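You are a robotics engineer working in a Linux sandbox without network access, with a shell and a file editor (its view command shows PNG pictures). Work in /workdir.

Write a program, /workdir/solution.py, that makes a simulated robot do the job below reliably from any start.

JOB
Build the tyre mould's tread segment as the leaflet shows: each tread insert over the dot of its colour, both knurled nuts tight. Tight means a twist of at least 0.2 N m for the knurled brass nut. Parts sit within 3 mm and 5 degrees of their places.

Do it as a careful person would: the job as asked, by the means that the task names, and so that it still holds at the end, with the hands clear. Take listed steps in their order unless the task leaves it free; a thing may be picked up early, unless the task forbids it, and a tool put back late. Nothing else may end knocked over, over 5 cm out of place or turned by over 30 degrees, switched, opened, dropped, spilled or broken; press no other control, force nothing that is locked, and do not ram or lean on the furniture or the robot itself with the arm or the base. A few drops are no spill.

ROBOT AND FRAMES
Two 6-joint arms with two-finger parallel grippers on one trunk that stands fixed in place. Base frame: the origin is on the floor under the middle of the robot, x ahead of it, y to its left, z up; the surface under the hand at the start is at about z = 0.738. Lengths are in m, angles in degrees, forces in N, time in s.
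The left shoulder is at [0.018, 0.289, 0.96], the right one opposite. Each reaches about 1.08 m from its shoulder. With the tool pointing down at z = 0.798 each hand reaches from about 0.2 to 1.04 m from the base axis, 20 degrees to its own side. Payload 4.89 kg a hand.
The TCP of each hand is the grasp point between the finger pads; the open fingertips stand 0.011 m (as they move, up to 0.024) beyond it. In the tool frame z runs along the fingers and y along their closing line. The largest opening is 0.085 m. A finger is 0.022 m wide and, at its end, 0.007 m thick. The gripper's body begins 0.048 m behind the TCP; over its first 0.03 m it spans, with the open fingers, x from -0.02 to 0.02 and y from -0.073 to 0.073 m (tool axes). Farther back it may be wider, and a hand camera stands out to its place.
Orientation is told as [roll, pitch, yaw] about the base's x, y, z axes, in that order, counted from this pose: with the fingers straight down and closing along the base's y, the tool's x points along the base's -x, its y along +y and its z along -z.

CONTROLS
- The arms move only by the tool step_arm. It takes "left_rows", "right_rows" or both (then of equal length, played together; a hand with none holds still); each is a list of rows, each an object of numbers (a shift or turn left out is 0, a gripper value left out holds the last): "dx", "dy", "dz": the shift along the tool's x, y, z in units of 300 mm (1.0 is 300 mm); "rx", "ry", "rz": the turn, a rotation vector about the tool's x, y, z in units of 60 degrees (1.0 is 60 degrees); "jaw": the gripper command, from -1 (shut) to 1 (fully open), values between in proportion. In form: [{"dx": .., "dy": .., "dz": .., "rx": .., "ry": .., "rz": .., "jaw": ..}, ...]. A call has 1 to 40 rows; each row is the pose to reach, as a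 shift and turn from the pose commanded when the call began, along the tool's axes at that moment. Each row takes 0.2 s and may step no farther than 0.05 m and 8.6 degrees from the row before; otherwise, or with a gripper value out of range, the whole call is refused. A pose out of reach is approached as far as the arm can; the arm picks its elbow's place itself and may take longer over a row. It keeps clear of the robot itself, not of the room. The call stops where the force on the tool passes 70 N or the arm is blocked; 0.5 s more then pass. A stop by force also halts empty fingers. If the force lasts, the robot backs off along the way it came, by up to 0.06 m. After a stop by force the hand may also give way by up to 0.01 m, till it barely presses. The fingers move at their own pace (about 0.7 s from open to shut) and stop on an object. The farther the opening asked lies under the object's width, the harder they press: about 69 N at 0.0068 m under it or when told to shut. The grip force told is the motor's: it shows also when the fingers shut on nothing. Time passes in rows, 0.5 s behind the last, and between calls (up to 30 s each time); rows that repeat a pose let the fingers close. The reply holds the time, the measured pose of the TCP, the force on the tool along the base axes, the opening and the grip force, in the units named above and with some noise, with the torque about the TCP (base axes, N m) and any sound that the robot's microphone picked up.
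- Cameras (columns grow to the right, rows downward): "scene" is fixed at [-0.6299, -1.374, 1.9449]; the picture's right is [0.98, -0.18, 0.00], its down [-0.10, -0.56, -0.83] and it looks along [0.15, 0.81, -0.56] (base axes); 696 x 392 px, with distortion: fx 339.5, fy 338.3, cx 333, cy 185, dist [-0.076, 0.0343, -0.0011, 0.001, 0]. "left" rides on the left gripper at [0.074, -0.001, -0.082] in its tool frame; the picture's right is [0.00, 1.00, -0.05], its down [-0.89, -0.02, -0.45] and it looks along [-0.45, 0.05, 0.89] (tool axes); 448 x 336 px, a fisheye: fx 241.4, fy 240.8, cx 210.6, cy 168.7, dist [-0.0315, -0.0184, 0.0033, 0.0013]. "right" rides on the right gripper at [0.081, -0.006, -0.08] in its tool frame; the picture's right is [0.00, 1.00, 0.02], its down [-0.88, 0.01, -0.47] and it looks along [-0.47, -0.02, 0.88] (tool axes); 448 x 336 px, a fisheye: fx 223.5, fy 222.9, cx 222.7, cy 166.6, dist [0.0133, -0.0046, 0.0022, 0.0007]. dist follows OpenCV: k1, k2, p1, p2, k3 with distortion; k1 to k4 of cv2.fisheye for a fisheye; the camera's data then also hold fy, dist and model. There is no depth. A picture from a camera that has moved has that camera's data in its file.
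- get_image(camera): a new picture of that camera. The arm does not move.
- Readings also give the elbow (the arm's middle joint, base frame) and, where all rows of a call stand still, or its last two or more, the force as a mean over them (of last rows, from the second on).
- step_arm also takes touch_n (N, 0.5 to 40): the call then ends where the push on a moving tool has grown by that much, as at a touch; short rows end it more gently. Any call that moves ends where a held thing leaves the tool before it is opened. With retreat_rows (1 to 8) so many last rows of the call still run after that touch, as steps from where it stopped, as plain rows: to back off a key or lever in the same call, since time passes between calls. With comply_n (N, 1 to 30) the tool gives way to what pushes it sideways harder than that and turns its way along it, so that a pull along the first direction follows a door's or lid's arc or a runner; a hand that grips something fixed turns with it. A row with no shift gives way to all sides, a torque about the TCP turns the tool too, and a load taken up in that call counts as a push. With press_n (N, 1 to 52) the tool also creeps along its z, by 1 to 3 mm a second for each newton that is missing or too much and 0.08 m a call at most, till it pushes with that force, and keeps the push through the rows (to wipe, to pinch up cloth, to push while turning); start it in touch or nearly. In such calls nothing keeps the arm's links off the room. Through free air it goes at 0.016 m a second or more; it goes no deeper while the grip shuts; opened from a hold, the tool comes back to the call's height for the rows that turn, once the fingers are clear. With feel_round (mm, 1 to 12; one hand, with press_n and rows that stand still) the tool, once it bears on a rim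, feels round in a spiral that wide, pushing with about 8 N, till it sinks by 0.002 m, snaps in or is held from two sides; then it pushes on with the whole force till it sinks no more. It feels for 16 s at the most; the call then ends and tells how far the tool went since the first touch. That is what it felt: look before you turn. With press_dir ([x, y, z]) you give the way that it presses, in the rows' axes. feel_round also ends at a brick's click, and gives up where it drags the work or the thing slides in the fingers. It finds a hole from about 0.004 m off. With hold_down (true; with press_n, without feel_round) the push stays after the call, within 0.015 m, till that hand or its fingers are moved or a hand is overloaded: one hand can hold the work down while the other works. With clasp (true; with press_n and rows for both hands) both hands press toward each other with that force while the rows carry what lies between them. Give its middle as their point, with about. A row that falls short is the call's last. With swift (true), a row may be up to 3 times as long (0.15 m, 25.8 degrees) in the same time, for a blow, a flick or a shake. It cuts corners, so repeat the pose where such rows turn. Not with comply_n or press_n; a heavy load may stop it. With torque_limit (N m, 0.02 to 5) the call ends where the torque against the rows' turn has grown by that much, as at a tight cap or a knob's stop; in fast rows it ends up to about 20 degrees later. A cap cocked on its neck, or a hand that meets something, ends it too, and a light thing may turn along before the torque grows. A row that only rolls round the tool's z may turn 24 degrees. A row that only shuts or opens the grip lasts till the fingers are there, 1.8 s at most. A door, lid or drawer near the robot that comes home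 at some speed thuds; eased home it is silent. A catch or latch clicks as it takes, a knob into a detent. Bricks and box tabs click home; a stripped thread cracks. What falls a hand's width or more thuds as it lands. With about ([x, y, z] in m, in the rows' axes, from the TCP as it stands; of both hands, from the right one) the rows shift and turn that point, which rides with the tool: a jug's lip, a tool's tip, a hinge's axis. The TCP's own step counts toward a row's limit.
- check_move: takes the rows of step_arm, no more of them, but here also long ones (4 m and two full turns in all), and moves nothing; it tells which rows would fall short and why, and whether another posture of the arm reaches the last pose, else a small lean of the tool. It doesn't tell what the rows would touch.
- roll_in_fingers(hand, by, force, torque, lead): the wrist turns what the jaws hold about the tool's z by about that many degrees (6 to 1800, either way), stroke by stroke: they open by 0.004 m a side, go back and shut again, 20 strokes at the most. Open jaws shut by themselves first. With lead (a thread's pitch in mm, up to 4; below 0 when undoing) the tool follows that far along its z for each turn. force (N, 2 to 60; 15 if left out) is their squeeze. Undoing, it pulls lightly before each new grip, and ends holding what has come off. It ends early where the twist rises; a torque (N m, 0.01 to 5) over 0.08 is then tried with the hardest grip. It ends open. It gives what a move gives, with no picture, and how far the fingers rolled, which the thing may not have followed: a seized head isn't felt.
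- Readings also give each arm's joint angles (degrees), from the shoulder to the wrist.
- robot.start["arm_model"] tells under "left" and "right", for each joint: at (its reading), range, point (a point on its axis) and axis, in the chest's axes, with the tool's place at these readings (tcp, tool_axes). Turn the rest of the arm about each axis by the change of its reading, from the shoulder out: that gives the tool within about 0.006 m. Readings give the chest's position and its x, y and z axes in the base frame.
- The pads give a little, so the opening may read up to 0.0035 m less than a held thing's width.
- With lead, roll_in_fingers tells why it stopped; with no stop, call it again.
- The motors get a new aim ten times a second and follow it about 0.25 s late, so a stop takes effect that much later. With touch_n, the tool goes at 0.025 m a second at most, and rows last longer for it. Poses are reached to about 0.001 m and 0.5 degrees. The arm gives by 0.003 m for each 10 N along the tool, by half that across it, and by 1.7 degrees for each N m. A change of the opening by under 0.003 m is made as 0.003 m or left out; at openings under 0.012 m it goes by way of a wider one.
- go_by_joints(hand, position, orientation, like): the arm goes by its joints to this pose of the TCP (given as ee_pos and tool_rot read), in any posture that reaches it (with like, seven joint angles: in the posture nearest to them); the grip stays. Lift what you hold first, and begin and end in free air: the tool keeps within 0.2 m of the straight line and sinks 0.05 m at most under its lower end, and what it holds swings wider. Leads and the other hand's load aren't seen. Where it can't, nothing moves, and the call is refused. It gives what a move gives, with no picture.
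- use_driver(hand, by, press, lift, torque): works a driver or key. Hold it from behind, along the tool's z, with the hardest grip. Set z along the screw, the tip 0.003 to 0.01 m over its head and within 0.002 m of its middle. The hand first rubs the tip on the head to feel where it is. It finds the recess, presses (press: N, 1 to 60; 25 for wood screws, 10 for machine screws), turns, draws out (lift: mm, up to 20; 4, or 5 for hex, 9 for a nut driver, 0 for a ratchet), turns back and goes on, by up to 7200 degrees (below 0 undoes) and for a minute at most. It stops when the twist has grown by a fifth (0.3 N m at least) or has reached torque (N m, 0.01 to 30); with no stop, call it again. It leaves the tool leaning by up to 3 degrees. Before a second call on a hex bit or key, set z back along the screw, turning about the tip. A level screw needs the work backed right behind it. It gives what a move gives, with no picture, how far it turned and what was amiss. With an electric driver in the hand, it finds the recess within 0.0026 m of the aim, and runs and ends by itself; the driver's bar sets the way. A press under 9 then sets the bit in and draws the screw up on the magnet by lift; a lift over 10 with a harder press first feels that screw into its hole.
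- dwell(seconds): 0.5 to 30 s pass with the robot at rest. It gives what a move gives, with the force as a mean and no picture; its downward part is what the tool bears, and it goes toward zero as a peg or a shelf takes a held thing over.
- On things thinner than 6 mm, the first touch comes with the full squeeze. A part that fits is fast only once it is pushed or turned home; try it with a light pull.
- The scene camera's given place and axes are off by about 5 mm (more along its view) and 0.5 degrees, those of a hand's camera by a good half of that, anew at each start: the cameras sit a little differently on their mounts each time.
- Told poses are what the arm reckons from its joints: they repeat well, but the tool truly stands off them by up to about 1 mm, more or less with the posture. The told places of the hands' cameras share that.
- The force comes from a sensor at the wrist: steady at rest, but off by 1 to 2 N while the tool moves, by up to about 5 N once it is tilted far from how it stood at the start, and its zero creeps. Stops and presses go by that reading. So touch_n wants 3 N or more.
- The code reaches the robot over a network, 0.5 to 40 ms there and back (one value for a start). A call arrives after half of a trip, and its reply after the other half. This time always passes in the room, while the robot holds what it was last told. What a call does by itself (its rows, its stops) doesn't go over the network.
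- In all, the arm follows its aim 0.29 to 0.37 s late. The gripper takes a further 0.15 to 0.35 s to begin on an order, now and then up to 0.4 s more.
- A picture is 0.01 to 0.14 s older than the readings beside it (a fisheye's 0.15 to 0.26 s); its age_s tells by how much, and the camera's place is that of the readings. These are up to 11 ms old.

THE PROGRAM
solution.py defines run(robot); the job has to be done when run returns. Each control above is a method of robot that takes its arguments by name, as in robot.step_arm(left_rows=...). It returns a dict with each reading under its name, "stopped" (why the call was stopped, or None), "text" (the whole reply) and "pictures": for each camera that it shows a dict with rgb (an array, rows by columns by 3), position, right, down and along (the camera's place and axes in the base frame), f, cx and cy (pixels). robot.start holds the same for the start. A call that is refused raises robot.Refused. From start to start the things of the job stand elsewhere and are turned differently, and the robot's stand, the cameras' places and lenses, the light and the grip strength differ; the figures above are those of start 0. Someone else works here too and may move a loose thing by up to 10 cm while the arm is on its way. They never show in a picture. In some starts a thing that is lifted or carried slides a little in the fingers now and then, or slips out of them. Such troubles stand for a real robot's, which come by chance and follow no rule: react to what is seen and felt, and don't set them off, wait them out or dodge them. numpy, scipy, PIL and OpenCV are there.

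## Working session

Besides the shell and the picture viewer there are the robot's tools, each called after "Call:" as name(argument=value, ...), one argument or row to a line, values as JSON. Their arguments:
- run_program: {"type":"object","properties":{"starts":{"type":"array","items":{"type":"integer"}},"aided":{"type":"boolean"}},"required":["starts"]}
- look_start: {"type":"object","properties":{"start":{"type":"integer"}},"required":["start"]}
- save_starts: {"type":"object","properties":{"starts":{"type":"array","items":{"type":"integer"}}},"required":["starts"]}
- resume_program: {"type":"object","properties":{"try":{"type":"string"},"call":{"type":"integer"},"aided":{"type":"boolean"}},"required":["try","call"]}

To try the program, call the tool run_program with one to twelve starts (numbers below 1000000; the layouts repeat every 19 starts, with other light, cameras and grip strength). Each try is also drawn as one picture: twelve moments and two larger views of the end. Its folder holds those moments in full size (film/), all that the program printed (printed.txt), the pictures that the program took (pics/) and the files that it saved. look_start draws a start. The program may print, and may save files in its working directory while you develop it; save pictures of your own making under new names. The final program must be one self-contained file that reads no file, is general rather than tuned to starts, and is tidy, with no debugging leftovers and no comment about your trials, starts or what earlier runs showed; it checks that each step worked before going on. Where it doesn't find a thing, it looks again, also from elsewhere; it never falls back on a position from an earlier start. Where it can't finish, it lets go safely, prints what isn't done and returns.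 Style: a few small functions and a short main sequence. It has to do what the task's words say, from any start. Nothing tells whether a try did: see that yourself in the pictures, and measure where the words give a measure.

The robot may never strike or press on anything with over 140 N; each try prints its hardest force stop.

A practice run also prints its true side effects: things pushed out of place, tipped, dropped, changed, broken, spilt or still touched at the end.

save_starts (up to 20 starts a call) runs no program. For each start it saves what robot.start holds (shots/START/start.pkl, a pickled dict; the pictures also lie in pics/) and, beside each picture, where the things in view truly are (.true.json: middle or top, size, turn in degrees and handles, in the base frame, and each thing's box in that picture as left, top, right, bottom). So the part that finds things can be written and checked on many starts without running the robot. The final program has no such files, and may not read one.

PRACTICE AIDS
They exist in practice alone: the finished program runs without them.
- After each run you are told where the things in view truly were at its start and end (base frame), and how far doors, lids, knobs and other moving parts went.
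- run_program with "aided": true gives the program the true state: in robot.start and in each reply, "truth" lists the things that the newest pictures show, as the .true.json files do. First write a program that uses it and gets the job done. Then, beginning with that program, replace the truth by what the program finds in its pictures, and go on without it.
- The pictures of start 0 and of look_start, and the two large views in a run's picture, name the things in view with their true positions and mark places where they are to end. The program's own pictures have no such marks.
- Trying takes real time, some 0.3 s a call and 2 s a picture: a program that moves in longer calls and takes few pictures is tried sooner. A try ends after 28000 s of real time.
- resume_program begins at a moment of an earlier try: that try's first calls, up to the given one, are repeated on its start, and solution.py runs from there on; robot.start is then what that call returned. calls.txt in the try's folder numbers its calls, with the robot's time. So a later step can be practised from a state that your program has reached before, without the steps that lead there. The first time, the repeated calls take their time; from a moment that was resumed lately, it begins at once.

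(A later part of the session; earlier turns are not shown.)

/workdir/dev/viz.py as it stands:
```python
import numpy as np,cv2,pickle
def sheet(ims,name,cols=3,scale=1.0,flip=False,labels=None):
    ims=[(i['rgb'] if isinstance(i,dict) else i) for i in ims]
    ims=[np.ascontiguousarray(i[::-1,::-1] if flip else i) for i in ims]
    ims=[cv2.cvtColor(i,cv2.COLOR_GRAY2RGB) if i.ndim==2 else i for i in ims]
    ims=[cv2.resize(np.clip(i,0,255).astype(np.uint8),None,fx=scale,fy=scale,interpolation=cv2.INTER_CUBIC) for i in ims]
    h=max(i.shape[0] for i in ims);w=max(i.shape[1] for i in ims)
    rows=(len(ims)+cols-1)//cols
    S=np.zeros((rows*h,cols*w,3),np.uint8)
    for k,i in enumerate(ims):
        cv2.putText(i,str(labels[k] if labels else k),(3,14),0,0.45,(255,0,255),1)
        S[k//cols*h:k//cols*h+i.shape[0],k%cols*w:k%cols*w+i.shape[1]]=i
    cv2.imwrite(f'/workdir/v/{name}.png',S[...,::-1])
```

```bash
cd /workdir/dev && cat s3_base.py s4_shapes.py
```

```text
# ---------------------------------------------------------------- the base plate

DOTS = {"red": -77.2, "yellow": -39.6, "green": 0.0, "blue": 41.6, "white": 79.2}


def tint(rgb, colour):
    """How strongly each pixel shows a dot's colour."""
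    r, g, b = np.moveaxis(rgb, -1, 0)
    return {"red": lambda: r - np.maximum(g, b), "yellow": lambda: np.minimum(r, g) - b,
            "green": lambda: g - np.maximum(r, b), "blue": lambda: b - np.maximum(r, g),
            "white": lambda: rgb.min(-1), "grey": lambda: 0.55 - np.ptp(rgb, axis=-1)}[colour]()


def spots(image, radius):
    """How much each round spot of this radius stands out from all that lies around it."""
    blurred = cv2.GaussianBlur(image, (0, 0), radius / 2)
    size = 2 * round(1.7 * radius) + 1
    ring = cv2.circle(np.zeros((size, size), np.uint8), (size // 2, size // 2), size // 2, 1)
    return blurred - cv2.dilate(blurred, ring)


def spot_base(view, height):
    """The base plate's rough pose from its row of dots, and how plainly the faintest dot shows."""
    step = 1.5 * MM
    grid = plane(shift(*view.pose[:2, 3], height), 0.45, 0.45, step)
    top = sample(view.rgb, view.project(grid))
    found = {colour: cv2.dilate(spots(tint(top, colour), 4), np.ones((5, 5))) for colour in DOTS}
    greens = np.argwhere(found["green"] > 8)[:, ::-1]
    best = (0, None)
    for yaw, scale in itertools.product(range(0, 360, 2), (0.88, 0.92, 0.96, 1.0, 1.04)) if len(greens) else ():
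        along = turn(yaw * Z)[:2, 0] * scale * MM / step
        shown = np.array([sample(found[colour], greens + x * along) for colour, x in DOTS.items()])
        score = shown.min(0) + 0.01 * shown.mean(0)
        column, row = greens[score.argmax()]
        best = max(best, (score.max(), shift(*grid[row, column]) @ turn(yaw * Z)), key=lambda b: b[0])
    return best


def dot_pose(base, colour, scale):
    return base @ shift(DOTS[colour] * MM * scale, -2 * MM * scale)


def dot_pixel(view, pose, colour, radius, within):
    """Where the picture shows the middle of a dot that lies near this pose; None if it shows none."""
    step = radius / 16
    pixels = view.project(plane(pose, within + radius, within + radius, step))
    image = tint(sample(view.rgb, pixels), colour)
    found = spots(image, 16)[16:-16, 16:-16]
    row, column = np.add(np.unravel_index(found.argmax(), found.shape), 16)
    apart = np.hypot(*(np.indices(image.shape) - np.array([row, column])[:, None, None]))
    inside, outside = np.median(image[apart < 10]), np.median(image[abs(apart - 24) < 2])
    weight = np.clip(2 * (image - outside) / (inside - outside + 1e-6) - 0.5, 0, 1) * (apart < 24)
    if found.max() < 8 or not 0.75 < weight.sum() / (np.pi * 16 ** 2) < 1.3:
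        return None
    return sample(pixels.astype(np.float32), np.array([ndimage.center_of_mass(weight)[::-1]]))[0].astype(float)


def calibrate(views, base):
    """The camera's true seat on the hand, the base plate's pose and the parts' scale, from the dots."""
    def unpack(p):
        return shift(*p[:3] * MM) @ turn(p[3:6]), base @ shift(*p[6:9] * MM) @ turn(p[9] * Z), 0.965 + p[10] / 100

    def errors(p):
        mount, pose, scale = unpack(p)
        for view in views:
            view.pose = view.told @ mount
        misses = [view.project(dot_pose(pose, colour, scale)[:3, 3]) - pixel for view, colour, pixel in seen]
        return np.hstack(misses + [0.05 * p[:6] / [3, 3, 3, 0.3, 0.3, 0.3]])

    values = np.zeros(11)
    for within in (25 * MM, 8 * MM):
        _, pose, scale = unpack(values)
        seen = [(view, colour, dot_pixel(view, dot_pose(pose, colour, scale), colour, 6 * MM * scale, within))
                for view in views for colour in DOTS]
        seen = [sight for sight in seen if sight[2] is not None]
        result = least_squares(errors, values, loss="soft_l1", f_scale=0.2)
        values = result.x
    return unpack(values)


# ---------------------------------------------------------------- the parts' shapes (mm, before scaling)

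class Shape:
    """A solid made of an outline (x, z): drawn out along y to a width or, without one, spun about z."""
    FAR = 30.0

    def __init__(self, outline, width=None, marks=(), spacing=3.0):
        outline = np.array(outline, float)
        self.width, self.corner, self.cell = width, outline.min(0) - self.FAR, max(0.5, spacing / 10)
        self.low, self.high = (np.array([x, side * (width or 2 * outline[:, 0].max()) / 2, z])
                               for side, (x, z) in ((-1, outline.min(0)), (1, outline.max(0))))
        self.middle, self.extent = (self.low + self.high) / 2, self.high - self.low
        inside = np.zeros(((np.ptp(outline, axis=0)[::-1] + 2 * self.FAR) / self.cell).astype(int), np.uint8)
        cv2.fillPoly(inside, [((outline - self.corner) / self.cell).round().astype(np.int32)], 1)
        depth = ndimage.distance_transform_edt(inside) - inside - ndimage.distance_transform_edt(1 - inside)
        self.nearness = np.maximum(depth * self.cell + self.FAR, 0).astype(np.float32)
        edges = [*self.trace(np.insert(outline, 1, 0, 1), spacing), *marks]
        self.points, self.tangents, self.faces, self.others, sharp = np.array(edges).transpose(1, 0, 2)
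        self.sharp = sharp.any(1)

    def trace(self, corners, spacing):
        """Pieces of the edges: middle, span, the normals of the two faces and whether the edge is sharp."""
        for before, start, end in zip(np.roll(corners, 1, 0), corners, np.roll(corners, -1, 0)):
            face, last = np.cross(Y, unit(end - start)), np.cross(Y, unit(start - before))
            line = pieces(start, end, spacing)
            if self.width:
                yield from ((p + side * self.width / 2, span, face, side, Z) for p, span in line for side in (Y, -Y))
                across = pieces(start - self.width / 2 * Y, start + self.width / 2 * Y, spacing)
                yield from ((p, span, face, last, Z) for p, span in across if face @ last < 0.9)
            elif start[0] > 0:
                sharp = max(abs(face[2]), abs(last[2])) > 0.99 and np.cross(last, face)[1] < 0
                for spin in (turn(a * Z)[:3, :3] for a in range(0, 360, 15)):
                    yield spin @ start, spin @ Y * start[0] * np.radians(15), spin @ face, spin @ last, Z * sharp
                for a, (p, span) in itertools.product(range(0, 360, 20), line if end[0] > 0 else ()):
                    left, spin, right = (turn((a + b) * Z)[:3, :3] for b in (-10, 0, 10))
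                    yield spin @ p, spin @ span, left @ face, right @ face, 0 * Z

    def distance(self, points):
        x, y, z = np.moveaxis(points, -1, 0)
        flat = np.stack([x if self.width else np.hypot(x, y), z], -1)
        gap = self.FAR - sample(self.nearness, (flat - self.corner) / self.cell)
        return np.maximum(gap, abs(y) - self.width / 2) if self.width else gap


def pieces(start, end, spacing):
    count = round(norm(end - start) / spacing)
    return [(start + (end - start) * (i + 0.5) / count, (end - start) / count) for i in range(count)]


def ring(centre, radius, normal=Z):
    """The edge of a hole or a dot."""
    spins = [(turn(swing(Z, normal)) @ turn(a * Z))[:3, :3] * radius for a in range(0, 360, 30)]
    return [(centre + spin @ X, spin @ Y * np.radians(30), normal, normal, Z) for spin in spins]


def spun(*half, **options):
    return Shape(list(half) + [(-r, z) for r, z in half[::-1]], **options)


def slab(length, width, height):
    return Shape([(-length / 2, -height), (length / 2, -height), (length / 2, 0), (-length / 2, 0)], width, spacing=10)


def tread(x):
    """The height of the tread's curved floor over the carrier."""
    return 20.1 + x ** 2 / 625


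def insert_shape(colour, length, ribs_from, ribs_to):
    def on_top(x, y=0, above=0.5):
        return np.array([x, y, tread(DOTS[colour] + x) + above])

    normal = unit(np.cross(on_top(1) - on_top(-1), Y))
    marks = ring(on_top(DOT_SHIFTS[colour]), 3.7, normal) + ring(on_top(0), 5.1, normal) * (colour != "green")
    ribs = [((ribs_from, 13.3), (ribs_to, 13.3))] + [((x, 16), (x + 6.5, 25)) for x in (ribs_from + 4.5, ribs_to - 10)]
    for side, rib in itertools.product((-1, 1), ribs):
        start, end = (on_top(x, side * y, 3) for x, y in rib)
        marks += [(point + flank * np.cross(Z, unit(span)), span / 2, normal, normal, Z)
                  for point, span in pieces(start, end, 5) for flank in (-1.6, 1.6)]
    marks += ring(14 * Y, 3.2, -Z) + ring(-18 * Y, 3.2, -Z)
    top = [on_top(x, 0, 0)[::2] for x in np.linspace(length / 2, -length / 2, 5)]
    return Shape([(-length / 2, 0), (length / 2, 0)] + top, 54, marks)


DOT_SHIFTS = {"red": 12, "yellow": 10.5, "green": 0, "blue": 10.5, "white": -11.8}
SHAPES = {
    "red": insert_shape("red", 42, -10.5, 20),
    "yellow": insert_shape("yellow", 32, -15, 15),
    "green": insert_shape("green", 46, -22, 22),
    "blue": insert_shape("blue", 36, -17, 17),
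    "white": insert_shape("white", 38, -18, 8),
    "pin": spun((3.6, 0), (4.8, 1.5), (4.8, 15.7), (6, 15.7), (6, 25.5), (5.3, 27), spacing=2),
    "dowel": spun((3.5, 0), (5, 2.5), (5, 25.5), (3.5, 28), spacing=2),
    "plate": Shape([(-98, 0), (98, 0)] + [(x, 33.2 + x * x / 586) for x in np.linspace(98, -98, 13)], 18, spacing=5),
    "clamp": Shape([(-20, 0), (19.5, 0), (19.5, 44.4), (-28.5, 44.4), (-28.5, 37), (-20, 32)], 52,
                   ring(44.4 * Z, 4.4) + ring(0 * Z, 4.4, -Z)),
    "nut": spun((9, 0), (9, 4), (14.5, 4), (14.5, 14.7), marks=ring(14.7 * Z, 4.2) + ring(0 * Z, 4.2, -Z)),
    "carrier": slab(290, 110, 22), "stud": spun((4, 0), (4, 54)), "rack": slab(156, 70, 16),
    "board": slab(720, 270, 12), "table": slab(2000, 2000, 10),
    "leaflet": Shape([(0, 0), (193, 0), (175, 265)], 420, spacing=15)}
COLOURS = {**{colour: colour for colour in DOTS}, "white": "grey", "dowel": "grey", "clamp": "grey",
           "pin": "yellow", "nut": "yellow", "plate": "blue"}


class Part:
    """A shape at a pose, at the kit's scale."""

    def __init__(self, kind, pose, scale):
        self.kind, self.pose, self.scale, self.shape, self.size = kind, pose, scale, SHAPES[kind], scale * MM
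        self.middle, self.score = put(pose, self.shape.middle * self.size), 0.0

    def at(self, pose):
        return Part(self.kind, pose, self.scale)

    @property
    def points(self):
        return put(self.pose, self.shape.points * self.size)

    def likes(self, step=15):
        """The part in the poses that look the same."""
        spins = (0, 180) if self.kind == "plate" else (0,) if self.shape.width else range(0, 360, step)
        return [self.at(self.pose @ turn(spin * Z)) for spin in spins]

    def distance(self, points):
        return self.shape.distance(put(inv(self.pose), points) / self.size) * self.size

    def outline(self, view, screens=()):
        """Points on the edges that face the camera and are not behind the screens, and their tangents."""
        shape, camera = self.shape, view.pose[:3, 3]
        sight = unit(put(inv(self.pose), camera) - shape.points * self.size)
        one, two = (shape.faces * sight).sum(1), (shape.others * sight).sum(1)
        shown = np.where(shape.sharp, np.maximum(one, two) > 0.1, one * two < 0)
        points, tangents = self.points[shown], shape.tangents[shown] @ self.pose[:3, :3].T
        if not screens:
            return points, tangents
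        rays = points + unit(camera - points) * np.array([1, 2.5, 5, 8, 12, 17, 23, 30, 38, 48])[:, None, None] * MM
        free = np.all([part.distance(rays).min(0) > -0.4 * MM for part in screens], 0)
        return points[free], tangents[free]
```

```bash
cd /workdir/dev && cat s5_fit.py s6_bench.py
```

```text
# ---------------------------------------------------------------- matching shapes to pictures

def traced(view, points, tangents):
    """Where pieces of edges fall in the picture, their normals there and their lengths."""
    pixels = view.project(points)
    spans = view.project(points + 0.1 * MM * tangents) - pixels
    return pixels, unit(spans)[..., ::-1] * [1, -1], 10 * norm(spans)


def agreement(edges, pixels, normals, lengths):
    """The length along which the picture's edges follow these pieces."""
    c, s = normals.T
    wanted = (np.stack([c * c - s * s, 2 * c * s]) * lengths).T.astype(np.float32)
    return sample(edges, pixels).reshape(pixels.shape[:-2] + (-1,)) @ wanted.ravel()


def slide(part, views, shifts):
    """The part at that one of the shifts where its edges agree best with the pictures."""
    total, length = np.zeros(len(shifts)), 20
    for view in views:
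        points, tangents = part.outline(view)
        points, tangents = (a[::len(points) // 110 + 1] for a in (points, tangents))
        pixels, normals, lengths = traced(view, points, tangents)
        slopes = (view.project(points + MM * np.eye(3)[:, None]) - pixels) / MM
        moved = pixels.astype(np.float32) + np.tensordot(shifts.astype(np.float32), slopes.astype(np.float32), 1)
        total, length = total + agreement(view.wide_edges, moved, normals, lengths), length + lengths.sum()
    best = part.at(shift(*shifts[total.argmax()]) @ part.pose)
    best.score = total.max() / length
    return best


def colour_miss(part, views):
    """How much the pictures lack the colour of the part's top, or of its dot (0 to 1)."""
    mark = part.middle + Z * (part.points[:, 2].max() - part.middle[2]) * (0.3 if part.kind == "plate" else 0.9)
    mark = mark + part.pose[:3, 1] * 9 * MM * (part.kind in ("nut", "clamp"))
    if part.kind in DOTS:
        x = DOT_SHIFTS[part.kind]
        mark = put(part.pose, np.array([x, 0, tread(DOTS[part.kind] + x)]) * part.size)
        views = [view for view in views if unit(view.pose[:3, 3] - mark) @ part.pose[:3, 2] > 0.25]
    spots = [(view, view.project(mark + 1.5 * MM * np.array([X, Y, -X, -Y]))) for view in views]
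    colours = [c for view, pixels in spots for c in sample(view.rgb, pixels)[sample(view.clear, pixels) > 0.5]]
    if not colours:
        return 0.6
    colour = np.average(np.log(np.add(colours, 10)), 0, np.clip(255 - np.min(colours, 1), 1, 80))
    return np.clip(1 - tint(colour, COLOURS[part.kind]) / 0.3, 0, 1)


def likeness(part, views, others=()):
    """How well the pictures show the part: up to 1 for its edges, less where its colour is missing."""
    total, length = 0.0, 20
    for view in views:
        pixels, normals, lengths = traced(view, *part.outline(view, [part, *others]))
        total += agreement(view.edges, pixels, normals, lengths)
        length += sample(view.clear, pixels) @ lengths
    return total / length - 0.2 * colour_miss(part, views)


def edge_misses(part, view, others, within):
    """For each piece of edge: the way to the picture's edge (px), its trust and how a move of the part changes it."""
    points, tangents = part.outline(view, [part, *others])
    if not len(points):
        return np.zeros((0, 8))
    pixels, normals, lengths = traced(view, points, tangents)
    steps = np.arange(-within - 0.5, within + 0.6, 0.25)
    lines, steps = pixels[:, None] + steps[:, None] * normals[:, None], steps[2:-2]
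    colours = sum(sample(view.vivid, lines + a * normals[:, None, ::-1] * [1, -1]) for a in (-1, 0, 1)) / 3
    change = norm(colours[:, 4:] - colours[:, :-4]) / (sample(view.faint, pixels)[:, None] + 1e-3)
    peaks = (change == ndimage.maximum_filter1d(change, 7, axis=1)) & (abs(steps) < within)
    trust = peaks * sample(view.clear, lines[:, 2:-2]) * change ** 2 / (1 + change ** 2)
    best = np.arange(len(points)), (trust * change ** 0.5 * np.exp(-(steps / within) ** 2)).argmax(1)
    crest = np.maximum(change - 0.8 * change[best][:, None], 0) * (abs(steps - steps[best[1], None]) < 1.1)
    slopes = 10 * ((view.project(points + 0.1 * MM * np.eye(3)[:, None]) - pixels) * normals).sum(-1).T
    turns = np.cross((points - part.middle) / MM, slopes) * np.radians(1)
    return np.column_stack([crest @ steps / (crest.sum(1) + 1e-9), trust[best] * lengths / 3, slopes, turns])


def fit(part, views, freedom, axes=np.eye(3), others=(), reaches=(4, 3, 3, 2, 2)):
    """The part moved onto the pictures' edges. freedom: its likely shifts (mm) and turns (degrees) on the axes."""
    basis, moved = np.kron(np.eye(2), axes) * freedom, np.zeros(6)
    for within in reaches:
        rows = np.vstack([edge_misses(part, view, others, within) for view in views])
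        misses, trust, slopes, step = rows[:, 0], rows[:, 1], rows[:, 2:] @ basis, np.zeros(6)
        for tolerance in np.geomspace(within, 0.25 * within, 6):
            weighted = slopes.T * trust / (1 + ((misses - slopes @ step) / tolerance) ** 2) ** 2
            step = np.linalg.solve(weighted @ slopes + np.eye(6), weighted @ misses - moved)
        moved, step = moved + step, basis @ step
        part = part.at(shift(*part.middle + step[:3] * MM) @ turn(step[3:]) @ shift(*-part.middle) @ part.pose)
    part.score = likeness(part, views, others)
    return part


# ---------------------------------------------------------------- what lies on the bench

FAMILIES = {("plate",): (196, 20, 20), (*DOTS, "clamp"): (56, 44, 15), ("nut",): (26, 24, 8), ("pin", "dowel"): (14, 10, 8)}
SURE, LIKELY, FAINT = 0.42, 0.28, 0.22


def family_of(kind):
    return next(family for family in FAMILIES if kind in family)


def overlay(views, images, points, known=()):
    """What the images show at these points, where no known part hides them; the nearest cameras count most."""
    total, count = 0.06, 0.2
    for view, image in zip(views, images):
        pixels, clear = view.project(points), view.blank(view.clear, [part.points for part in known])
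        weight = sample(clear, pixels) * (0.3 / norm(points - view.pose[:3, 3])) ** 4
        total, count = total + weight * sample(image, pixels), count + weight
    return (total / count).astype(np.float32)


def mean_over(image, length, width, yaw, aside=0):
    """At each pixel, the image's mean over a turned rectangle of this size (pixels)."""
    reach = np.hypot(length, width) / 2 + 2
    x, y, _ = np.moveaxis(plane(turn(-yaw * Z), reach, reach, 1), -1, 0)
    kernel = np.clip(length / 2 + 0.5 - abs(x), 0, 1) * np.clip(width / 2 + 0.5 - abs(y - aside), 0, 1)
    return cv2.filter2D(image, -1, kernel / kernel.sum())


def blobs(image, length, width):
    """The rows and columns of bright patches of about this size, the plainest first."""
    bright = np.max([mean_over(image, length, width, yaw)
                     - 0.9 * np.maximum(mean_over(image, length + 16, width, yaw), mean_over(image, length, width + 16, yaw))
                     for yaw in np.arange(0, 180, min(15, 360 / length))], 0)
    peaks = np.argwhere((bright == ndimage.maximum_filter(bright, int(width) | 1)) & (bright > 0.04))
    return tuple(peaks[np.argsort(-bright[tuple(peaks.T)])].T)


def rest_poses(kind, size, toppled):
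    """The poses in which a part can rest on a plane, with its middle over the origin."""
    shape = SHAPES[kind]
    tips = [90 * Y] + [180 * Y] * (kind != "dowel") + [-90 * Y, 90 * X, -90 * X] * bool(shape.width) if toppled else [0 * Y]
    for tip in map(turn, tips):
        extent = abs(tip[:3, :3]) @ shape.extent
        count = round(0.6 * norm(extent[:2])) + 4 if shape.width or abs(tip[2, 2]) < 0.5 else 1
        for yaw in np.arange(count) * 360 / count:
            yield shift(z=extent[2] / 2 * size) @ turn(yaw * Z) @ tip @ shift(*-shape.middle * size)


class Bench:
    """The fixed things, the parts that are in place and the loose ones, as the pictures have shown them."""
    STEP = 2 * MM

    def __init__(self, base, scale):
        self.base, self.scale, self.size = base, scale, scale * MM
        places = [("table", 0, 0, -34), ("board", 0, -25, -22), ("carrier", 0, 0, 0), ("rack", 270, -25, -6),
                  ("stud", -120, 0, 0), ("stud", 120, 0, 0)]
        self.table, self.board, *self.fixed = (Part(kind, base @ shift(*np.multiply(place, self.size)), scale)
                                               for kind, *place in places)
        self.placed, self.loose, self.tried, self.spins = [], [], [], itertools.cycle((0, 35, -35))
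        self.grid = plane(self.table.pose @ shift(0.015, 0.04), 0.52, 0.29, self.STEP)

    def near(self, point, within=0.06):
        return [part for part in self.fixed + self.placed + self.loose if norm(part.points - point).min() < within]

    def gaps(self, points, but=None):
        """How far these points stay from each thing that is anywhere near."""
        middle, things = points.mean(0), [self.table, self.board, *self.fixed, *self.placed, *self.loose]
        reach = norm(points - middle).max() + 0.03
        return np.array([part.distance(points).min() for part in things if part is not but
                         and norm(part.middle - middle) < reach + norm(part.shape.extent) / 2 * part.size])

    def ground(self, points):
        """The points moved onto the table, the board, the carrier or the rack."""
        height = np.full(points.shape[:-1], self.table.pose[2, 3])
        for part in (self.board, *self.fixed[:2]):
            over = (abs(put(inv(part.pose), points)) < part.shape.high * self.size)[..., :2].all(-1)
            height = np.where(over, part.pose[2, 3], height)
        return points + (height - points[..., 2])[..., None] * Z

    def find_leaflet(self, views):
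        """The leaflet's stand, from the line where its pale sheet meets the table."""
        pale = overlay(views, [(v.rgb[..., 2] + 9) / (v.rgb.max(-1) + 9) for v in views], self.grid)
        behind = put(inv(self.base), self.grid)[..., 1] > 125 * self.size
        steps = {yaw: (mean_over(pale, 210, 2, yaw, 1.5) - mean_over(pale, 210, 2, yaw, -1.5)) * behind
                 for yaw in np.arange(-30, 30.1, 1.0)}
        yaw = max(steps, key=lambda yaw: steps[yaw].max())
        foot = self.grid.reshape(-1, 3)[steps[yaw].argmax()]
        return Part("leaflet", shift(*foot) @ turn((heading(self.base[:, 1]) + yaw) * Z), 1.0)

    def supports(self, point, length):
        """The planes that a part here may rest on; at the board's edge it may lean from there to the table."""
        yield shift(*self.ground(point))
        local, step = put(inv(self.board.pose), point), self.board.shape.extent[2] * self.size
        beyond = abs(local[:2]) - self.board.shape.high[:2] * self.size
        for axis in np.flatnonzero((beyond > -0.3 * length) & (beyond.max() < 0.6 * length)):
            slope = step / max(beyond[axis] + 0.45 * length, 1.8 * step)
            normal = Z + slope * np.sign(local[axis]) * self.board.pose[:3, axis]
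            yield shift(*point[:2], self.board.pose[2, 3] - slope * beyond[axis]) @ turn(swing(Z, normal))
        if abs(beyond.max()) < 0.4 * length:
            yield shift(*self.ground(point) + np.sign(beyond.max()) * step * Z)

    def settle(self, part, support, views, others):
        """The part fitted to the pictures; it scores less where it floats, sinks into something or has toppled."""
        slack = 1 if support[2, 2] > 0.999 and abs(part.pose[2, 2]) > 0.9 else 6
        part = fit(part, views, [2, 2, 0.3 * slack, 0.4 * slack, 0.4 * slack, 3], support[:3, :3], others)
        gap = min(other.distance(part.points).min() for other in (self.table, self.board, *others))
        part.score -= 0.03 * max(abs(gap) / MM - 2, 0) + 0.02 * (1 - part.pose[2, 2])
        return part

    def identify(self, point, kinds, views, within):
        """The part of one of these kinds, near this point, that the pictures show best."""
        views = sorted((v for v in views if sample(v.clear, v.project(point[None]))[0] > 0.5),
                       key=lambda v: norm(v.pose[:3, 3] - point))[:6]
        shifts = plane(np.eye(4), within, within, 2.2 * MM).reshape(-1, 3)
        shifts, others, found = shifts[norm(shifts) < within], self.near(point), [Part(kinds[0], shift(*point), 1)]
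        for toppled in (False, True) if views else ():
            for kind in kinds:
                for support in self.supports(point, SHAPES[kind].extent.max() * self.size):
                    tries = [slide(Part(kind, support @ pose, self.scale), views[:3], shifts @ support[:3, :3].T)
                             for pose in rest_poses(kind, self.size, toppled)]
                    found += [self.settle(part, support, views, others) for part in best_first(tries)[:3]]
            if best_first(found)[0].score > SURE and SHAPES[kinds[0]].width:
                break
        return best_first(found)[0]

    def find_parts(self, views, missing):
        """Searches the pictures for the missing parts, the large ones first."""
        ground, self.loose = self.ground(self.grid), []
        for family, (length, width, height) in FAMILIES.items():
            wanted, points = [kind for kind in missing if kind in family], ground + height * MM * Z
            odd = overlay(views, [view.odd for view in views], points, self.fixed + self.placed + self.loose)
            for point in points[blobs(odd, length * MM / self.STEP, width * MM / self.STEP)][:2 * len(wanted) + 12]:
                if sum(part.kind in family and part.score > SURE for part in self.loose) >= len(wanted):
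                    break
                if all(part.distance(point[None]) > 2 * MM for part in self.fixed + self.placed + self.loose):
                    part = self.identify(point, sorted(set(wanted)), views, (0.5 * width + 5) * MM)
                    if LIKELY / 2 < part.score:
                        part = best_first([part, self.identify(part.middle, [part.kind], views, 8 * MM)])[0]
                    self.loose += [part] * bool(part.score > LIKELY)
            surplus = best_first(part for part in self.loose if part.kind in family)[len(wanted) + 2 * (length < 20):]
            self.loose = [part for part in self.loose if part not in surplus]

    def revise(self, guess, views, missing):
        """The part that closer pictures show in place of the guess; its neighbours are brought up to date too."""
        for old in [part for part in self.near(guess.middle) if part in self.loose and part is not guess] + [guess]:
            self.loose.remove(old)
            kinds = [kind for kind in family_of(old.kind) if kind == old.kind or kind in missing and old is guess]
            new = self.identify(old.middle, kinds, views, 9 * MM)
            self.loose += [new] if new.score > FAINT else [old] * (old is not guess)
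        return new

    def doubt(self, part):
        """Grows with each try at the place where this part seems to lie."""
        return 0.2 * sum(norm(part.middle - point) < 0.015 for point in self.tried) + 0.1 * (abs(part.pose[2, 2]) < 0.7)


def best_first(parts):
    return sorted(parts, key=lambda part: -part.score)
```

```bash
cd /workdir/dev && cat s7_arm.py s9_main.py
```

```text
# ---------------------------------------------------------------- the arms

class Failed(Exception):
    """A step did not work."""


class Arm:
    OPEN, WRIST, SIDE, REACH, MARGIN = 0.085, 0.242, 0.134, 0.805, 0.015

    def __init__(self, robot, hand):
        self.robot, self.hand, self.reply = robot, hand, robot.start
        self.sign = 1 if hand == "left" else -1
        self.shoulder = np.add(robot.start["chest position"], [0.06, 0.42 * self.sign, 0])
        self.home = shift(*self.shoulder + [0.29, 0.18 * self.sign, 0.04]) @ DOWN
        self.frame, self.mount = np.eye(4), np.eye(4)
        self.bench = self.other = self.held = None

    def read(self, name):
        return np.array(self.reply[f"{self.hand}_{name}"])

    @property
    def pose(self):
        angles = Rotation.from_euler("xyz", self.read("tool_rot"), degrees=True)
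        return self.frame @ shift(*self.read("ee_pos")) @ turn(angles.as_rotvec(degrees=True)) @ DOWN

    @property
    def opening(self):
        return float(self.read("opening"))

    def view(self, reply):
        return View(reply["pictures"][self.hand], self.pose, self.opening, self.frame, self.mount)

    def look(self):
        return self.view(self.robot.get_image(camera=self.hand))

    def posture(self, tool):
        """How far the arm stretches for this pose, the way that it points, and the tool's lean and spin."""
        wrist = tool[:3, 3] - self.WRIST * tool[:3, 2] - self.shoulder
        pan = heading(wrist) + self.sign * np.degrees(np.arcsin(min(1, self.SIDE / norm(wrist[:2]))))
        across = turn(pan * Z)[:3, 1]
        stretch = norm(wrist + self.sign * self.SIDE * across - 0.1 * unit(np.cross(tool[:3, 2], across)))
        lean = swing(-Z, tool[:3, 2])
        spin = heading((turn(-lean) @ tool @ DOWN)[:3, 0])
        return stretch, pan, lean, pan + wrap(spin - pan)

    def strain(self, tool):
        """How near this pose takes the wrist to the end of its range (0 to 1); infinite out of reach."""
        stretch, pan, _, spin = self.posture(tool)
        return ((spin - pan) / 170) ** 2 if 0.17 < stretch < self.REACH and abs(spin - pan) < 170 else np.inf

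    def way(self, *stops):
        """Poses through the stops, a row apart, that turn the wrist through its free range."""
        for start, end in zip(stops, stops[1:]):
            a, b = (np.hstack([pose[:3, 3], *self.posture(pose)[2:]]) for pose in (start, end))
            count = int(max(norm((b - a)[:3]) / 0.04, (norm((b - a)[3:6]) + abs(b - a)[6]) / 8) + 0.99)
            yield from (shift(*s[:3]) @ turn(s[3:6]) @ turn(s[6] * Z) @ DOWN for s in np.linspace(a, b, count + 1)[1:])
            yield from [end] * bool(count)

    def play(self, steps, opening=None, **options):
        """One call of step_arm; the steps are poses in the tool's frame."""
        rows = [dict(zip(("dx", "dy", "dz", "rx", "ry", "rz"), np.append(s[:3, 3] / 0.3, turn_of(s) / 60).tolist()))
                for s in steps]
        if opening is not None:
            rows[0]["jaw"] = float(np.clip(2 * opening / self.OPEN - 1, -1, 1))
        self.reply = self.robot.step_arm(**{f"{self.hand}_rows": rows}, **options)
        return self.reply["stopped"]

    def stay(self, rows=1, **options):
        return self.play([np.eye(4)] * rows, **options)

    def move(self, *goals, opening=None):
        poses = [*self.way(self.pose, *goals), goals[-1], goals[-1]]
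        while poses:
            steps = [inv(self.pose) @ p for p in poses[:40]]
            steps = list(itertools.takewhile(lambda step: norm(turn_of(step)) < 165, steps))
            if self.play(steps, opening):
                raise Failed(f"the {self.hand} arm was stopped: {self.reply['stopped']}")
            poses = poses[len(steps):]
        if norm((self.pose - goals[-1])[:3, 3]) > 0.01:
            raise Failed(f"the {self.hand} arm fell short")

    def creep(self, goal):
        """Goes slowly to the goal and stops at a touch; tells how far is left."""
        step = inv(self.pose) @ goal
        shares = np.linspace(0, 1, min(int(norm(step[:3, 3]) / (5 * MM)), 38) + 2)[1:]
        if not self.play([shift(*step[:3, 3] * s) @ turn(turn_of(step) * s) for s in shares], touch_n=5):
            whole = np.round((goal - self.pose)[:3, 3] / MM) * MM  # the motors aim at whole millimetres
            if 0 < norm(whole) < 4 * MM:
                self.play([inv(self.pose) @ shift(*whole) @ self.pose] * 2)
        return norm((goal - self.pose)[:3, 3])

    def cloud(self, tool, opening=None):
        """Points on the gripper and on what it holds."""
        held = [self.held.points] if self.held else []
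        return put(tool, np.vstack([gripper_cloud(opening or self.opening), *held]))

    def hover(self, tool, opening=None):
        """The pose raised over the height of loose parts and clear of all else."""
        tool = shift(z=max(0, self.bench.base[2, 3] + 0.04 - self.cloud(tool, opening)[:, 2].min())) @ tool
        while self.bench.gaps(self.cloud(tool, opening)).min() < self.MARGIN:
            tool = shift(z=5 * MM) @ tool
        return tool

    def travel(self, goal, opening=None):
        """Goes up, across as low as is safe, and down to a goal in free air."""
        wide = max(opening or 0, self.opening)
        ends = [self.hover(self.pose, wide), self.hover(goal, wide)]
        if ends[0][2, 3] > self.pose[2, 3] + 5 * MM:
            self.move(ends[0])
        height = min(end[2, 3] for end in ends)
        while any(self.bench.gaps(self.cloud(pose, wide)).min() < 0.8 * self.MARGIN for pose in self.finely(*ends)):
            height += 0.015
            ends = [shift(z=max(0, height - end[2, 3])) @ end for end in ends]
        self.move(*ends, goal, opening=opening)

    def finely(self, start, end):
        poses = [start, *self.way(start, end)]
        return [a + share * (b - a) for a, b in zip(poses, poses[1:]) for share in (0.33, 0.67, 1)]

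    def park(self):
        if norm((self.pose - self.home)[:3, 3]) > 0.02:
            self.travel(self.home)


# ---------------------------------------------------------------- looking

def look_at(arm, point, stance, spin=0, lean=0):
    """A list of one picture, or none, taken with the point at about this stance in the tool's frame."""
    arm.other.park()
    outward = unit(np.cross(point - arm.shoulder, Z))
    spin += heading(arm.bench.base[:, 1])
    choices = []
    for tip, more in itertools.product((0, 12, 24, 36, 48), (0, -40, 40)):
        ideal = shift(*point) @ turn(tip * outward) @ turn((spin + more) * Z) @ turn(lean * Y) @ DOWN @ inv(shift(*stance))
        tool = arm.hover(ideal, Arm.OPEN)
        choices.append((arm.strain(tool) + tip / 12 + abs(more) / 30 + (tool - ideal)[2, 3] / 0.02, tool))
    cost, tool = min(choices, key=lambda choice: choice[0])
    if np.isinf(cost):
        return []
    arm.travel(tool, Arm.OPEN)
    return [arm.look()]


def look_closely(arm, point):
    stances = (0.05, 0.085, 0.065), (-0.025, 0, 0.065), (0.05, -0.085, 0.065)
    return [view for stance in stances for view in look_at(arm, point, stance)]


def find_base(arms):
    """The carrier's rough pose, from the first pictures or from others taken high over the table."""
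    views = [arm.view(arm.robot.start) for arm in arms]
    for arm, x in itertools.product(arms, (0.6, 0.75, 0.45)):
        plain, base = max((spot_base(view, arm.shoulder[2] - 0.194) for view in views), key=lambda found: found[0])
        if plain > 15:
            return base
        arm.other.move(shift(z=0.05) @ arm.other.home)
        arm.move(shift(x, 0, arm.shoulder[2] + 0.09) @ DOWN)
        views = [arm.look()]
    raise Failed("the carrier was not found")


def find_bench(arms):
    """Finds the carrier and the leaflet, and how each camera sits on its hand."""
    bench = Bench(find_base(arms), 1.0)
    for arm in arms:
        arm.bench = arm.other.bench = bench
        stances = [(0.16, 0, 0), (0.09, 0, 25), (0.11, 0, -20), (0.1, -80, 0), (0.1, 0, 0), (0.1, 80, 0)][::arm.sign]
        views = [view for height, spin, lean in stances + [(0.1, 135 * arm.sign, 0)]
                 for view in look_at(arm, bench.base[:3, 3], (0.02, 0, height), spin, lean)]
        views += [view for y in (-0.15, 0.15) for view in look_at(arm, bench.base[:3, 3], (0.02, y, 0.18))]
        arm.mount, base, scale = calibrate(views, bench.base)
        if arm is arms[0]:
            bench = Bench(base, scale)
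            bench.fixed.append(bench.find_leaflet(views))
        arm.frame = bench.base @ inv(base)
    return bench


def survey(arms, missing):
    """Looks over the whole table for the missing parts, from other angles each time."""
    bench, views = arms[0].bench, []
    spin = next(bench.spins)
    for arm in sorted(arms, key=lambda arm: abs(arm.pose[1, 3])):
        for x, ys in ((0.03, (0.11, -0.03, -0.17)), (0.2, (-0.17, -0.03, 0.11)), (0.37, (0.22, 0.09, -0.04, -0.17))):
            for y in ys:
                views += look_at(arm, put(bench.base, [-x * arm.sign, y, -0.025]), (-0.01, 0, 0.18), spin, 15)
    bench.fixed[-1] = bench.find_leaflet(views)
    bench.find_parts(views, missing)


def locate(arms, kind, missing):
    """A loose part of this kind, just seen from close by."""
    bench = arms[0].bench
    for again in range(4):
        if again:
            survey(arms, missing)
        guesses = [part for part in bench.loose if part.kind == kind or again and part.kind in family_of(kind)]
        for guess in sorted(guesses, key=lambda part: (part.kind != kind) / 2 + bench.doubt(part) - part.score):
            arm = min(arms, key=lambda arm: norm(guess.middle - arm.shoulder))
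            part = bench.revise(guess, look_closely(arm, guess.middle), missing)
            if part in bench.loose and part.kind == kind:
                return part
    raise Lost(f"no loose {kind} was found")


class Lost(Failed):
    """A part is nowhere to be seen."""


# ---------------------------------------------------------------- the job

Step = collections.namedtuple("Step", "part entry")


def leaflet_steps(bench):
    """Each part in its place, in the leaflet's order, with the pose from which it goes in."""
    def step(kind, place, entry, yaw=0):
        pose, entry = (bench.base @ shift(*np.multiply(at, bench.size)) @ turn(yaw * Z) for at in (place, np.add(place, entry)))
        return Step(Part(kind, pose, bench.scale), entry)

    return ([step(colour, (x, 0, 0), (2, 0, 12)) for colour, x in DOTS.items()]
            + [step("pin", (x, 0, tread(x) - 10.6), (0, 0, 16)) for x in DOTS.values() if x]
            + [step("dowel", (x, y, -12.3), (0, 0, 16)) for x in (-60, 60) for y in (37, -37)]
            + [step("plate", (0, y, 0), (0, y / 15, 20)) for y in (37, -37)]
            + [step("clamp", (x, 0, 0), (0, 0, 58), 180 * (x < 0)) for x in (-120, 120)]
            + [step("nut", (x, 0, 44.8), (0, 0, 13)) for x in (-120, 120)])


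def mount(arms, step, missing):
    part = locate(arms, step.part.kind, missing)
    take, give, tools = plan(arms, part, step.part)
    pick(take, part)
    if tools:
        hand_over(take, give, tools)
    seat(give.arm, step)
    confirm(give.arm, step.part)


def let_go(arms):
    for arm in sorted(arms, key=lambda arm: bool(arm.held)):
        if arm.held and arm.read("finger_force") > 10:
            set_down(arm, free_place(arm, arm.held.at(DOWN @ arm.held.pose)))
        arm.held = None
        arm.park()


def run(robot):
    arms = left, right = Arm(robot, "left"), Arm(robot, "right")
    left.other, right.other = right, left
    steps = leaflet_steps(find_bench(arms))
    while steps:
        for _ in range(4):
            try:
                mount(arms, steps[0], [step.part.kind for step in steps])
                break
            except (Failed, robot.Refused) as trouble:
                print(trouble)
                let_go(arms)
        steps.pop(0)
    let_go(arms)
```

```bash
cd /workdir/dev && cat s8_grip.py; cat ld.py t21.py all.sh
```

```text
# ---------------------------------------------------------------- choosing grips

Grip = collections.namedtuple("Grip", "cost arm part hold width")
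TIP_HEIGHTS = {**dict.fromkeys(DOTS, 8), "pin": 18, "dowel": 16, "plate": 23, "clamp": 22, "nut": 4}
SQUEEZE, SLACK = 8 * MM, 11 * MM


def resting(up):
    """The turn that lays a part on that one of its sides which faces away from this direction."""
    return turn(swing(np.sign(up) * (abs(up) == abs(up).max()), Z))


def holds(part):
    """The ways to hold the part from above: a cost, the tool's pose in the part's frame, and the width."""
    rest = resting(part.pose[2, :3])
    points, middle = put(rest, part.shape.points * part.size), put(rest, part.shape.middle * part.size)
    if rest[2, 2] > 0.5:
        middle, tips = 0 * middle, [TIP_HEIGHTS[part.kind] * part.size]
        ways = itertools.product(tips, (0, 180)[:3 - min(len(part.likes()), 2)], (0, -4, 4, -9, 9), (0, -14, 14, -28, 28))
    else:
        tips = {max(points[:, 2].min() + 2.2 * MM, points[:, 2].max() - depth * MM) for depth in (11, 20)}
        ways = itertools.product(tips, range(0, 360, 90), (0, -6, 6, -12, 12, -18, 18, -45, 45), (0,))
    for tip, spin, aside, lean in ways:
        frame = shift(*middle[:2], tip) @ turn(spin * Z) @ shift(aside * MM)
        local = put(inv(frame), points)
        between = local[(abs(local[:, 0]) < 11 * MM) & (local[:, 2] > MM)]
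        if len(between) and np.ptp(between[:, 0]) > 8.5 * MM and np.ptp(between[:, 1]) < 0.06:
            width, pivot = np.ptp(between[:, 1]), 11 * MM * (np.cos(np.radians(lean)) + abs(np.sin(np.radians(lean))))
            tool = frame @ shift(0, between[:, 1].min() + width / 2, pivot) @ turn(lean * Y) @ DOWN
            cost = abs(aside) ** 0.5 + abs(lean) / 3 + 20 * MM / between[:, 2].max()
            yield cost, inv(rest) @ tool @ shift(z=11 * MM - fingertip(width)), width


def trouble(arm, tool, width, but=None):
    """What speaks against opening the fingers at this pose: reach, and things close to the gripper."""
    strain = arm.strain(tool)
    gaps = arm.bench.gaps(put(tool, gripper_cloud(round(width + SLACK, 3))), but) / MM if strain < np.inf else np.zeros(1)
    return 2 * strain + (np.maximum(7 - gaps, 0) ** 3).sum() / 10 if gaps.min() > 0.2 else np.inf


def grips(arm, part):
    """For each way to hold the part, the best grip of this arm."""
    likes = part.likes()
    if not part.shape.width and abs(part.pose[2, 2]) < 0.7:
        likes = [part.at(part.pose @ turn(heading(part.pose[2]) * Z))]
    elif abs(part.pose[2, 2]) < 0.7:
        likes = [part]
    return [min((Grip(cost + trouble(arm, like.pose @ hold, width, part), arm, like, hold, width) for like in likes),
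                key=lambda grip: grip.cost) for cost, hold, width in holds(likes[0])]


def meeting(take, give):
    """The two tools' poses for passing a part from one grip to the other in the air; None if they would touch."""
    bench, sign = take.arm.bench, take.arm.sign
    for like in take.part.at(np.eye(4)).likes(90):
        first, second = take.hold, like.pose @ give.hold
        part = shift(max(bench.base[0, 3] - 0.1, 0.42), 0, bench.base[2, 3] + 0.1)
        part[:3, :3] = Rotation.align_vectors([-sign * Y - Z, sign * Y - Z], [first[:3, 2], second[:3, 2]])[0].as_matrix()
        tools = [part @ shift(*-like.middle) @ hold for hold in (first, second)]
        points = put(inv(second) @ first, gripper_cloud(round(take.width + SLACK, 3)))[:, None]
        blocks = gripper_blocks(give.width + SLACK)
        apart = norm(np.maximum(abs(points - blocks.mean(1)) - np.ptp(blocks, axis=1) / 2, 0)).min()
        if apart > 3 * MM and take.arm.strain(tools[0]) + give.arm.strain(tools[1]) < 1:
            return tools


def plan(arms, part, goal):
    """The grip that takes the part, the grip that sets it at the goal and, if they differ, where the hands meet."""
    takes, gives = ({arm: grips(arm, thing) for arm in arms} for thing in (part, goal))
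    if resting(part.pose[2, :3])[2] @ resting(goal.pose[2, :3])[2] > 0.5:
        pairs = [pair for arm in arms for pair in zip(takes[arm], gives[arm])]
    else:
        pairs = [pair for arm in arms for pair in itertools.product(takes[arm], gives[arm.other])]
    pairs = [pair for pair in pairs if pair[0].cost + pair[1].cost < np.inf]
    for take, give in sorted(pairs, key=lambda p: p[0].cost + p[1].cost + 8 * norm(part.middle - p[0].arm.shoulder)):
        tools = take.arm is not give.arm and meeting(take, give)
        if take.arm is give.arm or tools:
            return take, give, tools
    raise Failed(f"there is no way to grip the {part.kind}")


def free_place(arm, part):
    """The part, on the side that is now under it, at the roomiest place on the felt that the arm reaches."""
    bench, rest = arm.bench, resting(part.pose[2, :3])
    flat = part.at(rest)
    rest = shift(*-flat.middle[:2], -flat.points[:, 2].min()) @ rest
    places = [part.at(bench.board.pose @ shift(x * bench.size, y * bench.size) @ rest)
              for x in range(-260, 261, 20) for y in (-82, -20, 40)]
    places = [place for place in places if arm.strain(shift(*place.middle) @ DOWN) < np.inf]
    things = np.vstack([thing.points for thing in bench.fixed + bench.loose])
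    return max(places, key=lambda place: (bench.gaps(place.points).min() > -MM, norm(things - place.middle).min()))


# ---------------------------------------------------------------- handling parts

def grasp(grip, tool):
    """Feels the way to the tool's pose and shuts the fingers on the part."""
    arm = grip.arm
    if arm.creep(tool) > 2.5 * MM:
        raise Failed(f"the fingers met something on their way to the {grip.part.kind}")
    miss = inv(arm.pose) @ tool
    arm.stay(opening=grip.width - SQUEEZE)
    if not -2.5 * MM < arm.opening - grip.width < 1.3 * MM + 0.02 * grip.width:
        arm.stay(opening=max(arm.opening, grip.width) + SLACK)
        raise Failed(f"the fingers did not find the {grip.part.kind}")
    arm.held = grip.part.at(shift(miss[0, 3], 0, miss[2, 3]) @ inv(grip.hold))


def release(arm):
    arm.stay(opening=arm.opening + 0.8 * SLACK)
    arm.held = None


def pick(grip, part):
    arm, tool = grip.arm, grip.part.pose @ grip.hold
    arm.other.park()
    arm.travel(arm.hover(tool @ shift(z=-0.06), grip.width + SLACK), grip.width + SLACK)
    arm.bench.tried.append(part.middle)
    grasp(grip, tool)
    arm.bench.loose.remove(part)


def hand_over(take, give, tools):
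    """Passes the part to the other hand, which grips it from another side."""
    take.arm.travel(tools[0])
    give.arm.travel(tools[1] @ shift(z=-0.06), give.width + SLACK)
    grasp(give, take.arm.pose @ inv(tools[0]) @ tools[1])
    release(take.arm)
    take.arm.creep(take.arm.pose @ shift(z=-0.05))
    take.arm.park()


def check_hold(arm):
    """Looks whether the part has slid in the fingers, and takes note of where it is now."""
    view = arm.look()
    part, axes = arm.held.at(view.tool @ arm.held.pose), view.tool[:3, :3]
    seen = fit(part, [view], [2, 0.3, 2, 0.2, 3, 0.2], axes)
    return part, seen


def seat(arm, step):
    """Sets the held part over its place, presses it home, and feels round for the way in if it sticks."""
    arm.travel(arm.hover(step.entry @ inv(arm.held.pose)))
    check_hold(arm)
    home, entry = step.part.pose @ inv(arm.held.pose), step.entry @ inv(arm.held.pose)
    if arm.creep(entry) > 4 * MM:
        raise Failed(f"something is in the way of the {step.part.kind}")
    arm.creep(shift(z=(arm.pose - home)[2, 3]) @ home)
    if step.part.kind == "nut":
        return tighten(arm, home)
    arm.creep(home)
    for options in ({"press_n": 14}, {"press_n": 25, "feel_round": 4}):
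        arm.stay(6, press_dir=(-arm.pose[2, :3]).tolist(), **options)
        if abs(arm.pose - home)[2, 3] < 2.5 * MM:
            return release(arm)
    raise Failed(f"the {step.part.kind} did not go home")


def tighten(arm, home):
    """Runs the nut down its stud until the wrist feels the torque."""
    arm.creep(home)
    arm.stay(6, press_n=8)
    arm.held = None
    for _ in range(6):
        arm.reply = arm.robot.roll_in_fingers(hand=arm.hand, by=1800, lead=1.25, torque=0.4)
        if "torque asked" in str(arm.reply["stopped"]):
            return
    raise Failed("the nut did not come tight")


def set_down(arm, place):
    """Puts the held part down on the felt."""
    tools = [shift(*place.middle) @ turn(yaw * Z) @ shift(*-place.middle) @ place.pose @ inv(arm.held.pose)
             for yaw in (0, 180)]
    tool = min(tools, key=arm.strain)
    arm.travel(arm.hover(tool))
    arm.creep(shift(z=-3 * MM) @ tool)
    arm.bench.loose.append(arm.held.at(arm.pose @ arm.held.pose))
    release(arm)


def confirm(arm, goal):
    """Looks whether the part sits in its place."""
    bench = arm.bench
    others = bench.near(goal.middle)
    bench.placed.append(goal)
    views = look_closely(arm, goal.middle)
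    return goal, fit(goal, views, [2, 2, 2, 2, 2, 2], others=others)


import sys,time,pickle,glob;sys.path.insert(0,'/workdir/dev')
import os
for f in sorted(glob.glob('/workdir/dev/s[0-9]*.py')): exec(compile(open(f).read(),f,'exec'))
from viz import sheet
np.set_printoptions(precision=2,suppress=True,linewidth=170)
def unpack_view(d):
    v=View.__new__(View);v.__dict__.update(d);v.rgb=v.rgb.astype(np.float32);return v
def loadrun(name):
    D=pickle.load(open(f'/workdir/runs/{name}/P.pkl','rb'));D['V']=[unpack_view(d) for d in D['P']];return D
def data(i):
    D=pickle.load(open(f'/workdir/dev/data/{i}.pkl','rb'));D['V']=[unpack_view(d) for d in D.pop('P')];return D
def kind(t):
    n=t['name'].split()[-1]
    return t['name'].split('-')[0] if n=='insert' else n
def crop(v,c,half,size=110):
    d=unit(np.array(c)-v.pose[:3,3]);T=shift(*c);x=unit(np.cross(v.pose[:3,1],d));T[:3,0]=-x;T[:3,1]=-np.cross(d,x)
    return sample(v.rgb,v.project(plane(T,half,half,2*half/size)))
def true_part(t,k):
    kd=kind(t);sh=SHAPES[kd]
    return Part(kd,shift(*t['centre'])@turn(t['yaw']*Z)@shift(*-sh.middle*k*MM),k)
def over(v,parts,half,size=300,c=None,others=(),draw=True):
    c=parts[0].middle if c is None else np.array(c)
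    d=unit(c-v.pose[:3,3]);T=shift(*c);x=unit(np.cross(v.pose[:3,1],d));T[:3,0]=-x;T[:3,1]=-np.cross(d,x);T[:3,2]=d
    uv=v.project(plane(T,half,half,2*half/size)).astype(np.float32)
    im=np.clip(cv2.remap(v.rgb,uv,None,cv2.INTER_CUBIC),0,255).astype(np.uint8)
    for p in parts if draw else ():
        P,_=p.outline(v,[p,*others])
        if not len(P): continue
        ok=sample(v.clear,v.project(P))>.5
        r=(P-v.pose[:3,3])@T[:3,:3];q=r[:,:2]/r[:,2:]*norm(c-v.pose[:3,3])/(2*half/size)+size/2
        for a,o in zip(q,ok):
            if abs(a).max()<2000: cv2.circle(im,tuple(np.round(a).astype(int)),1 if size>200 else 0,(255,0,0) if o else (0,0,255),-1)
    return im
def mosaic(V,b,parts=(),st=.0017,z=-20):
    T=b.base@shift(0.015,0.03,z*MM);G=plane(T,.52,.3,st)
    im=np.dstack([overlay(V,[v.rgb[...,c] for v in V],G) for c in range(3)]).clip(0,255).astype(np.uint8)[::-1].copy()
    for p in parts:
        q=put(inv(T),p.points)[:,:2]/st*[1,-1]+[im.shape[1]/2,im.shape[0]/2]
        cv2.polylines(im,[cv2.convexHull(q.astype(np.int32))],True,(255,0,0));cv2.putText(im,f'{p.kind[:3]}{p.score*100:.0f}',tuple(q.max(0).astype(int)),0,.33,(0,0,0))
    return im
from ld import *
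cv2.setNumThreads(1)
class Rb:
    def __init__(s,i): s.start=pickle.load(open(f'../shots/{i}/start.pkl','rb'))
def setup(i):
    D=data(i);b=Bench(D['B'],D['k']);F,lf=pickle.load(open(f'data/fit{i}.pkl','rb'))
    b.loose=[Part(kd,T if kd!='dowel' or T[2,2]>-.5 else T@shift(z=28*D['k']*MM)@DOWN,D['k']) for kd,T,_,_ in F];b.fixed.append(Part('leaflet',lf,1))
    r=Rb(i);arms=L,R=Arm(r,'left'),Arm(r,'right');L.other,R.other=R,L;L.bench=R.bench=b
    return D,b,arms
if __name__=='__main__':
  for i in map(int,sys.argv[1:]):
    D,b,arms=setup(i);out=[];t0=time.time()
    lf=b.find_leaflet([v for v in D['V'] if v.tag=='cal' and v.hand=='left']);e=inv(b.fixed[-1].pose)@lf.pose
    if norm(e[:3,3])>.012 or norm(turn_of(e))>2: out.append(f'leaf {(e[:2,3]*1000).round()} {turn_of(e)[2]:.0f}')
    for st in leaflet_steps(b):
        P=[p for p in b.loose if p.kind==st.part.kind]
        if P:
            p=P[0]
            try:
                take,give,tools=plan(arms,p,st.part);lean=np.degrees(np.arccos(-give.hold[2,2]*.99999))
                if take.cost>12 or give.cost>24 or lean>1 or tools: out.append(f'{p.kind} {take.arm.hand[0]} {take.cost:.0f}/{give.cost:.0f} l{lean:.0f}'+' H'*bool(tools))
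            except Failed as e: out.append('NO '+p.kind)
            b.loose.remove(p)
        b.placed.append(st.part)
    print(i,f'{time.time()-t0:.0f}s',out,flush=True)
export OMP_NUM_THREADS=1 OPENBLAS_NUM_THREADS=1; python $1 0 2 4 6 8 10 12 14 16 18 >/tmp/o1 2>&1 & python $1 1 3 5 7 9 11 13 15 17 >/tmp/o2 2>&1; wait; cat /tmp/o1 /tmp/o2
```

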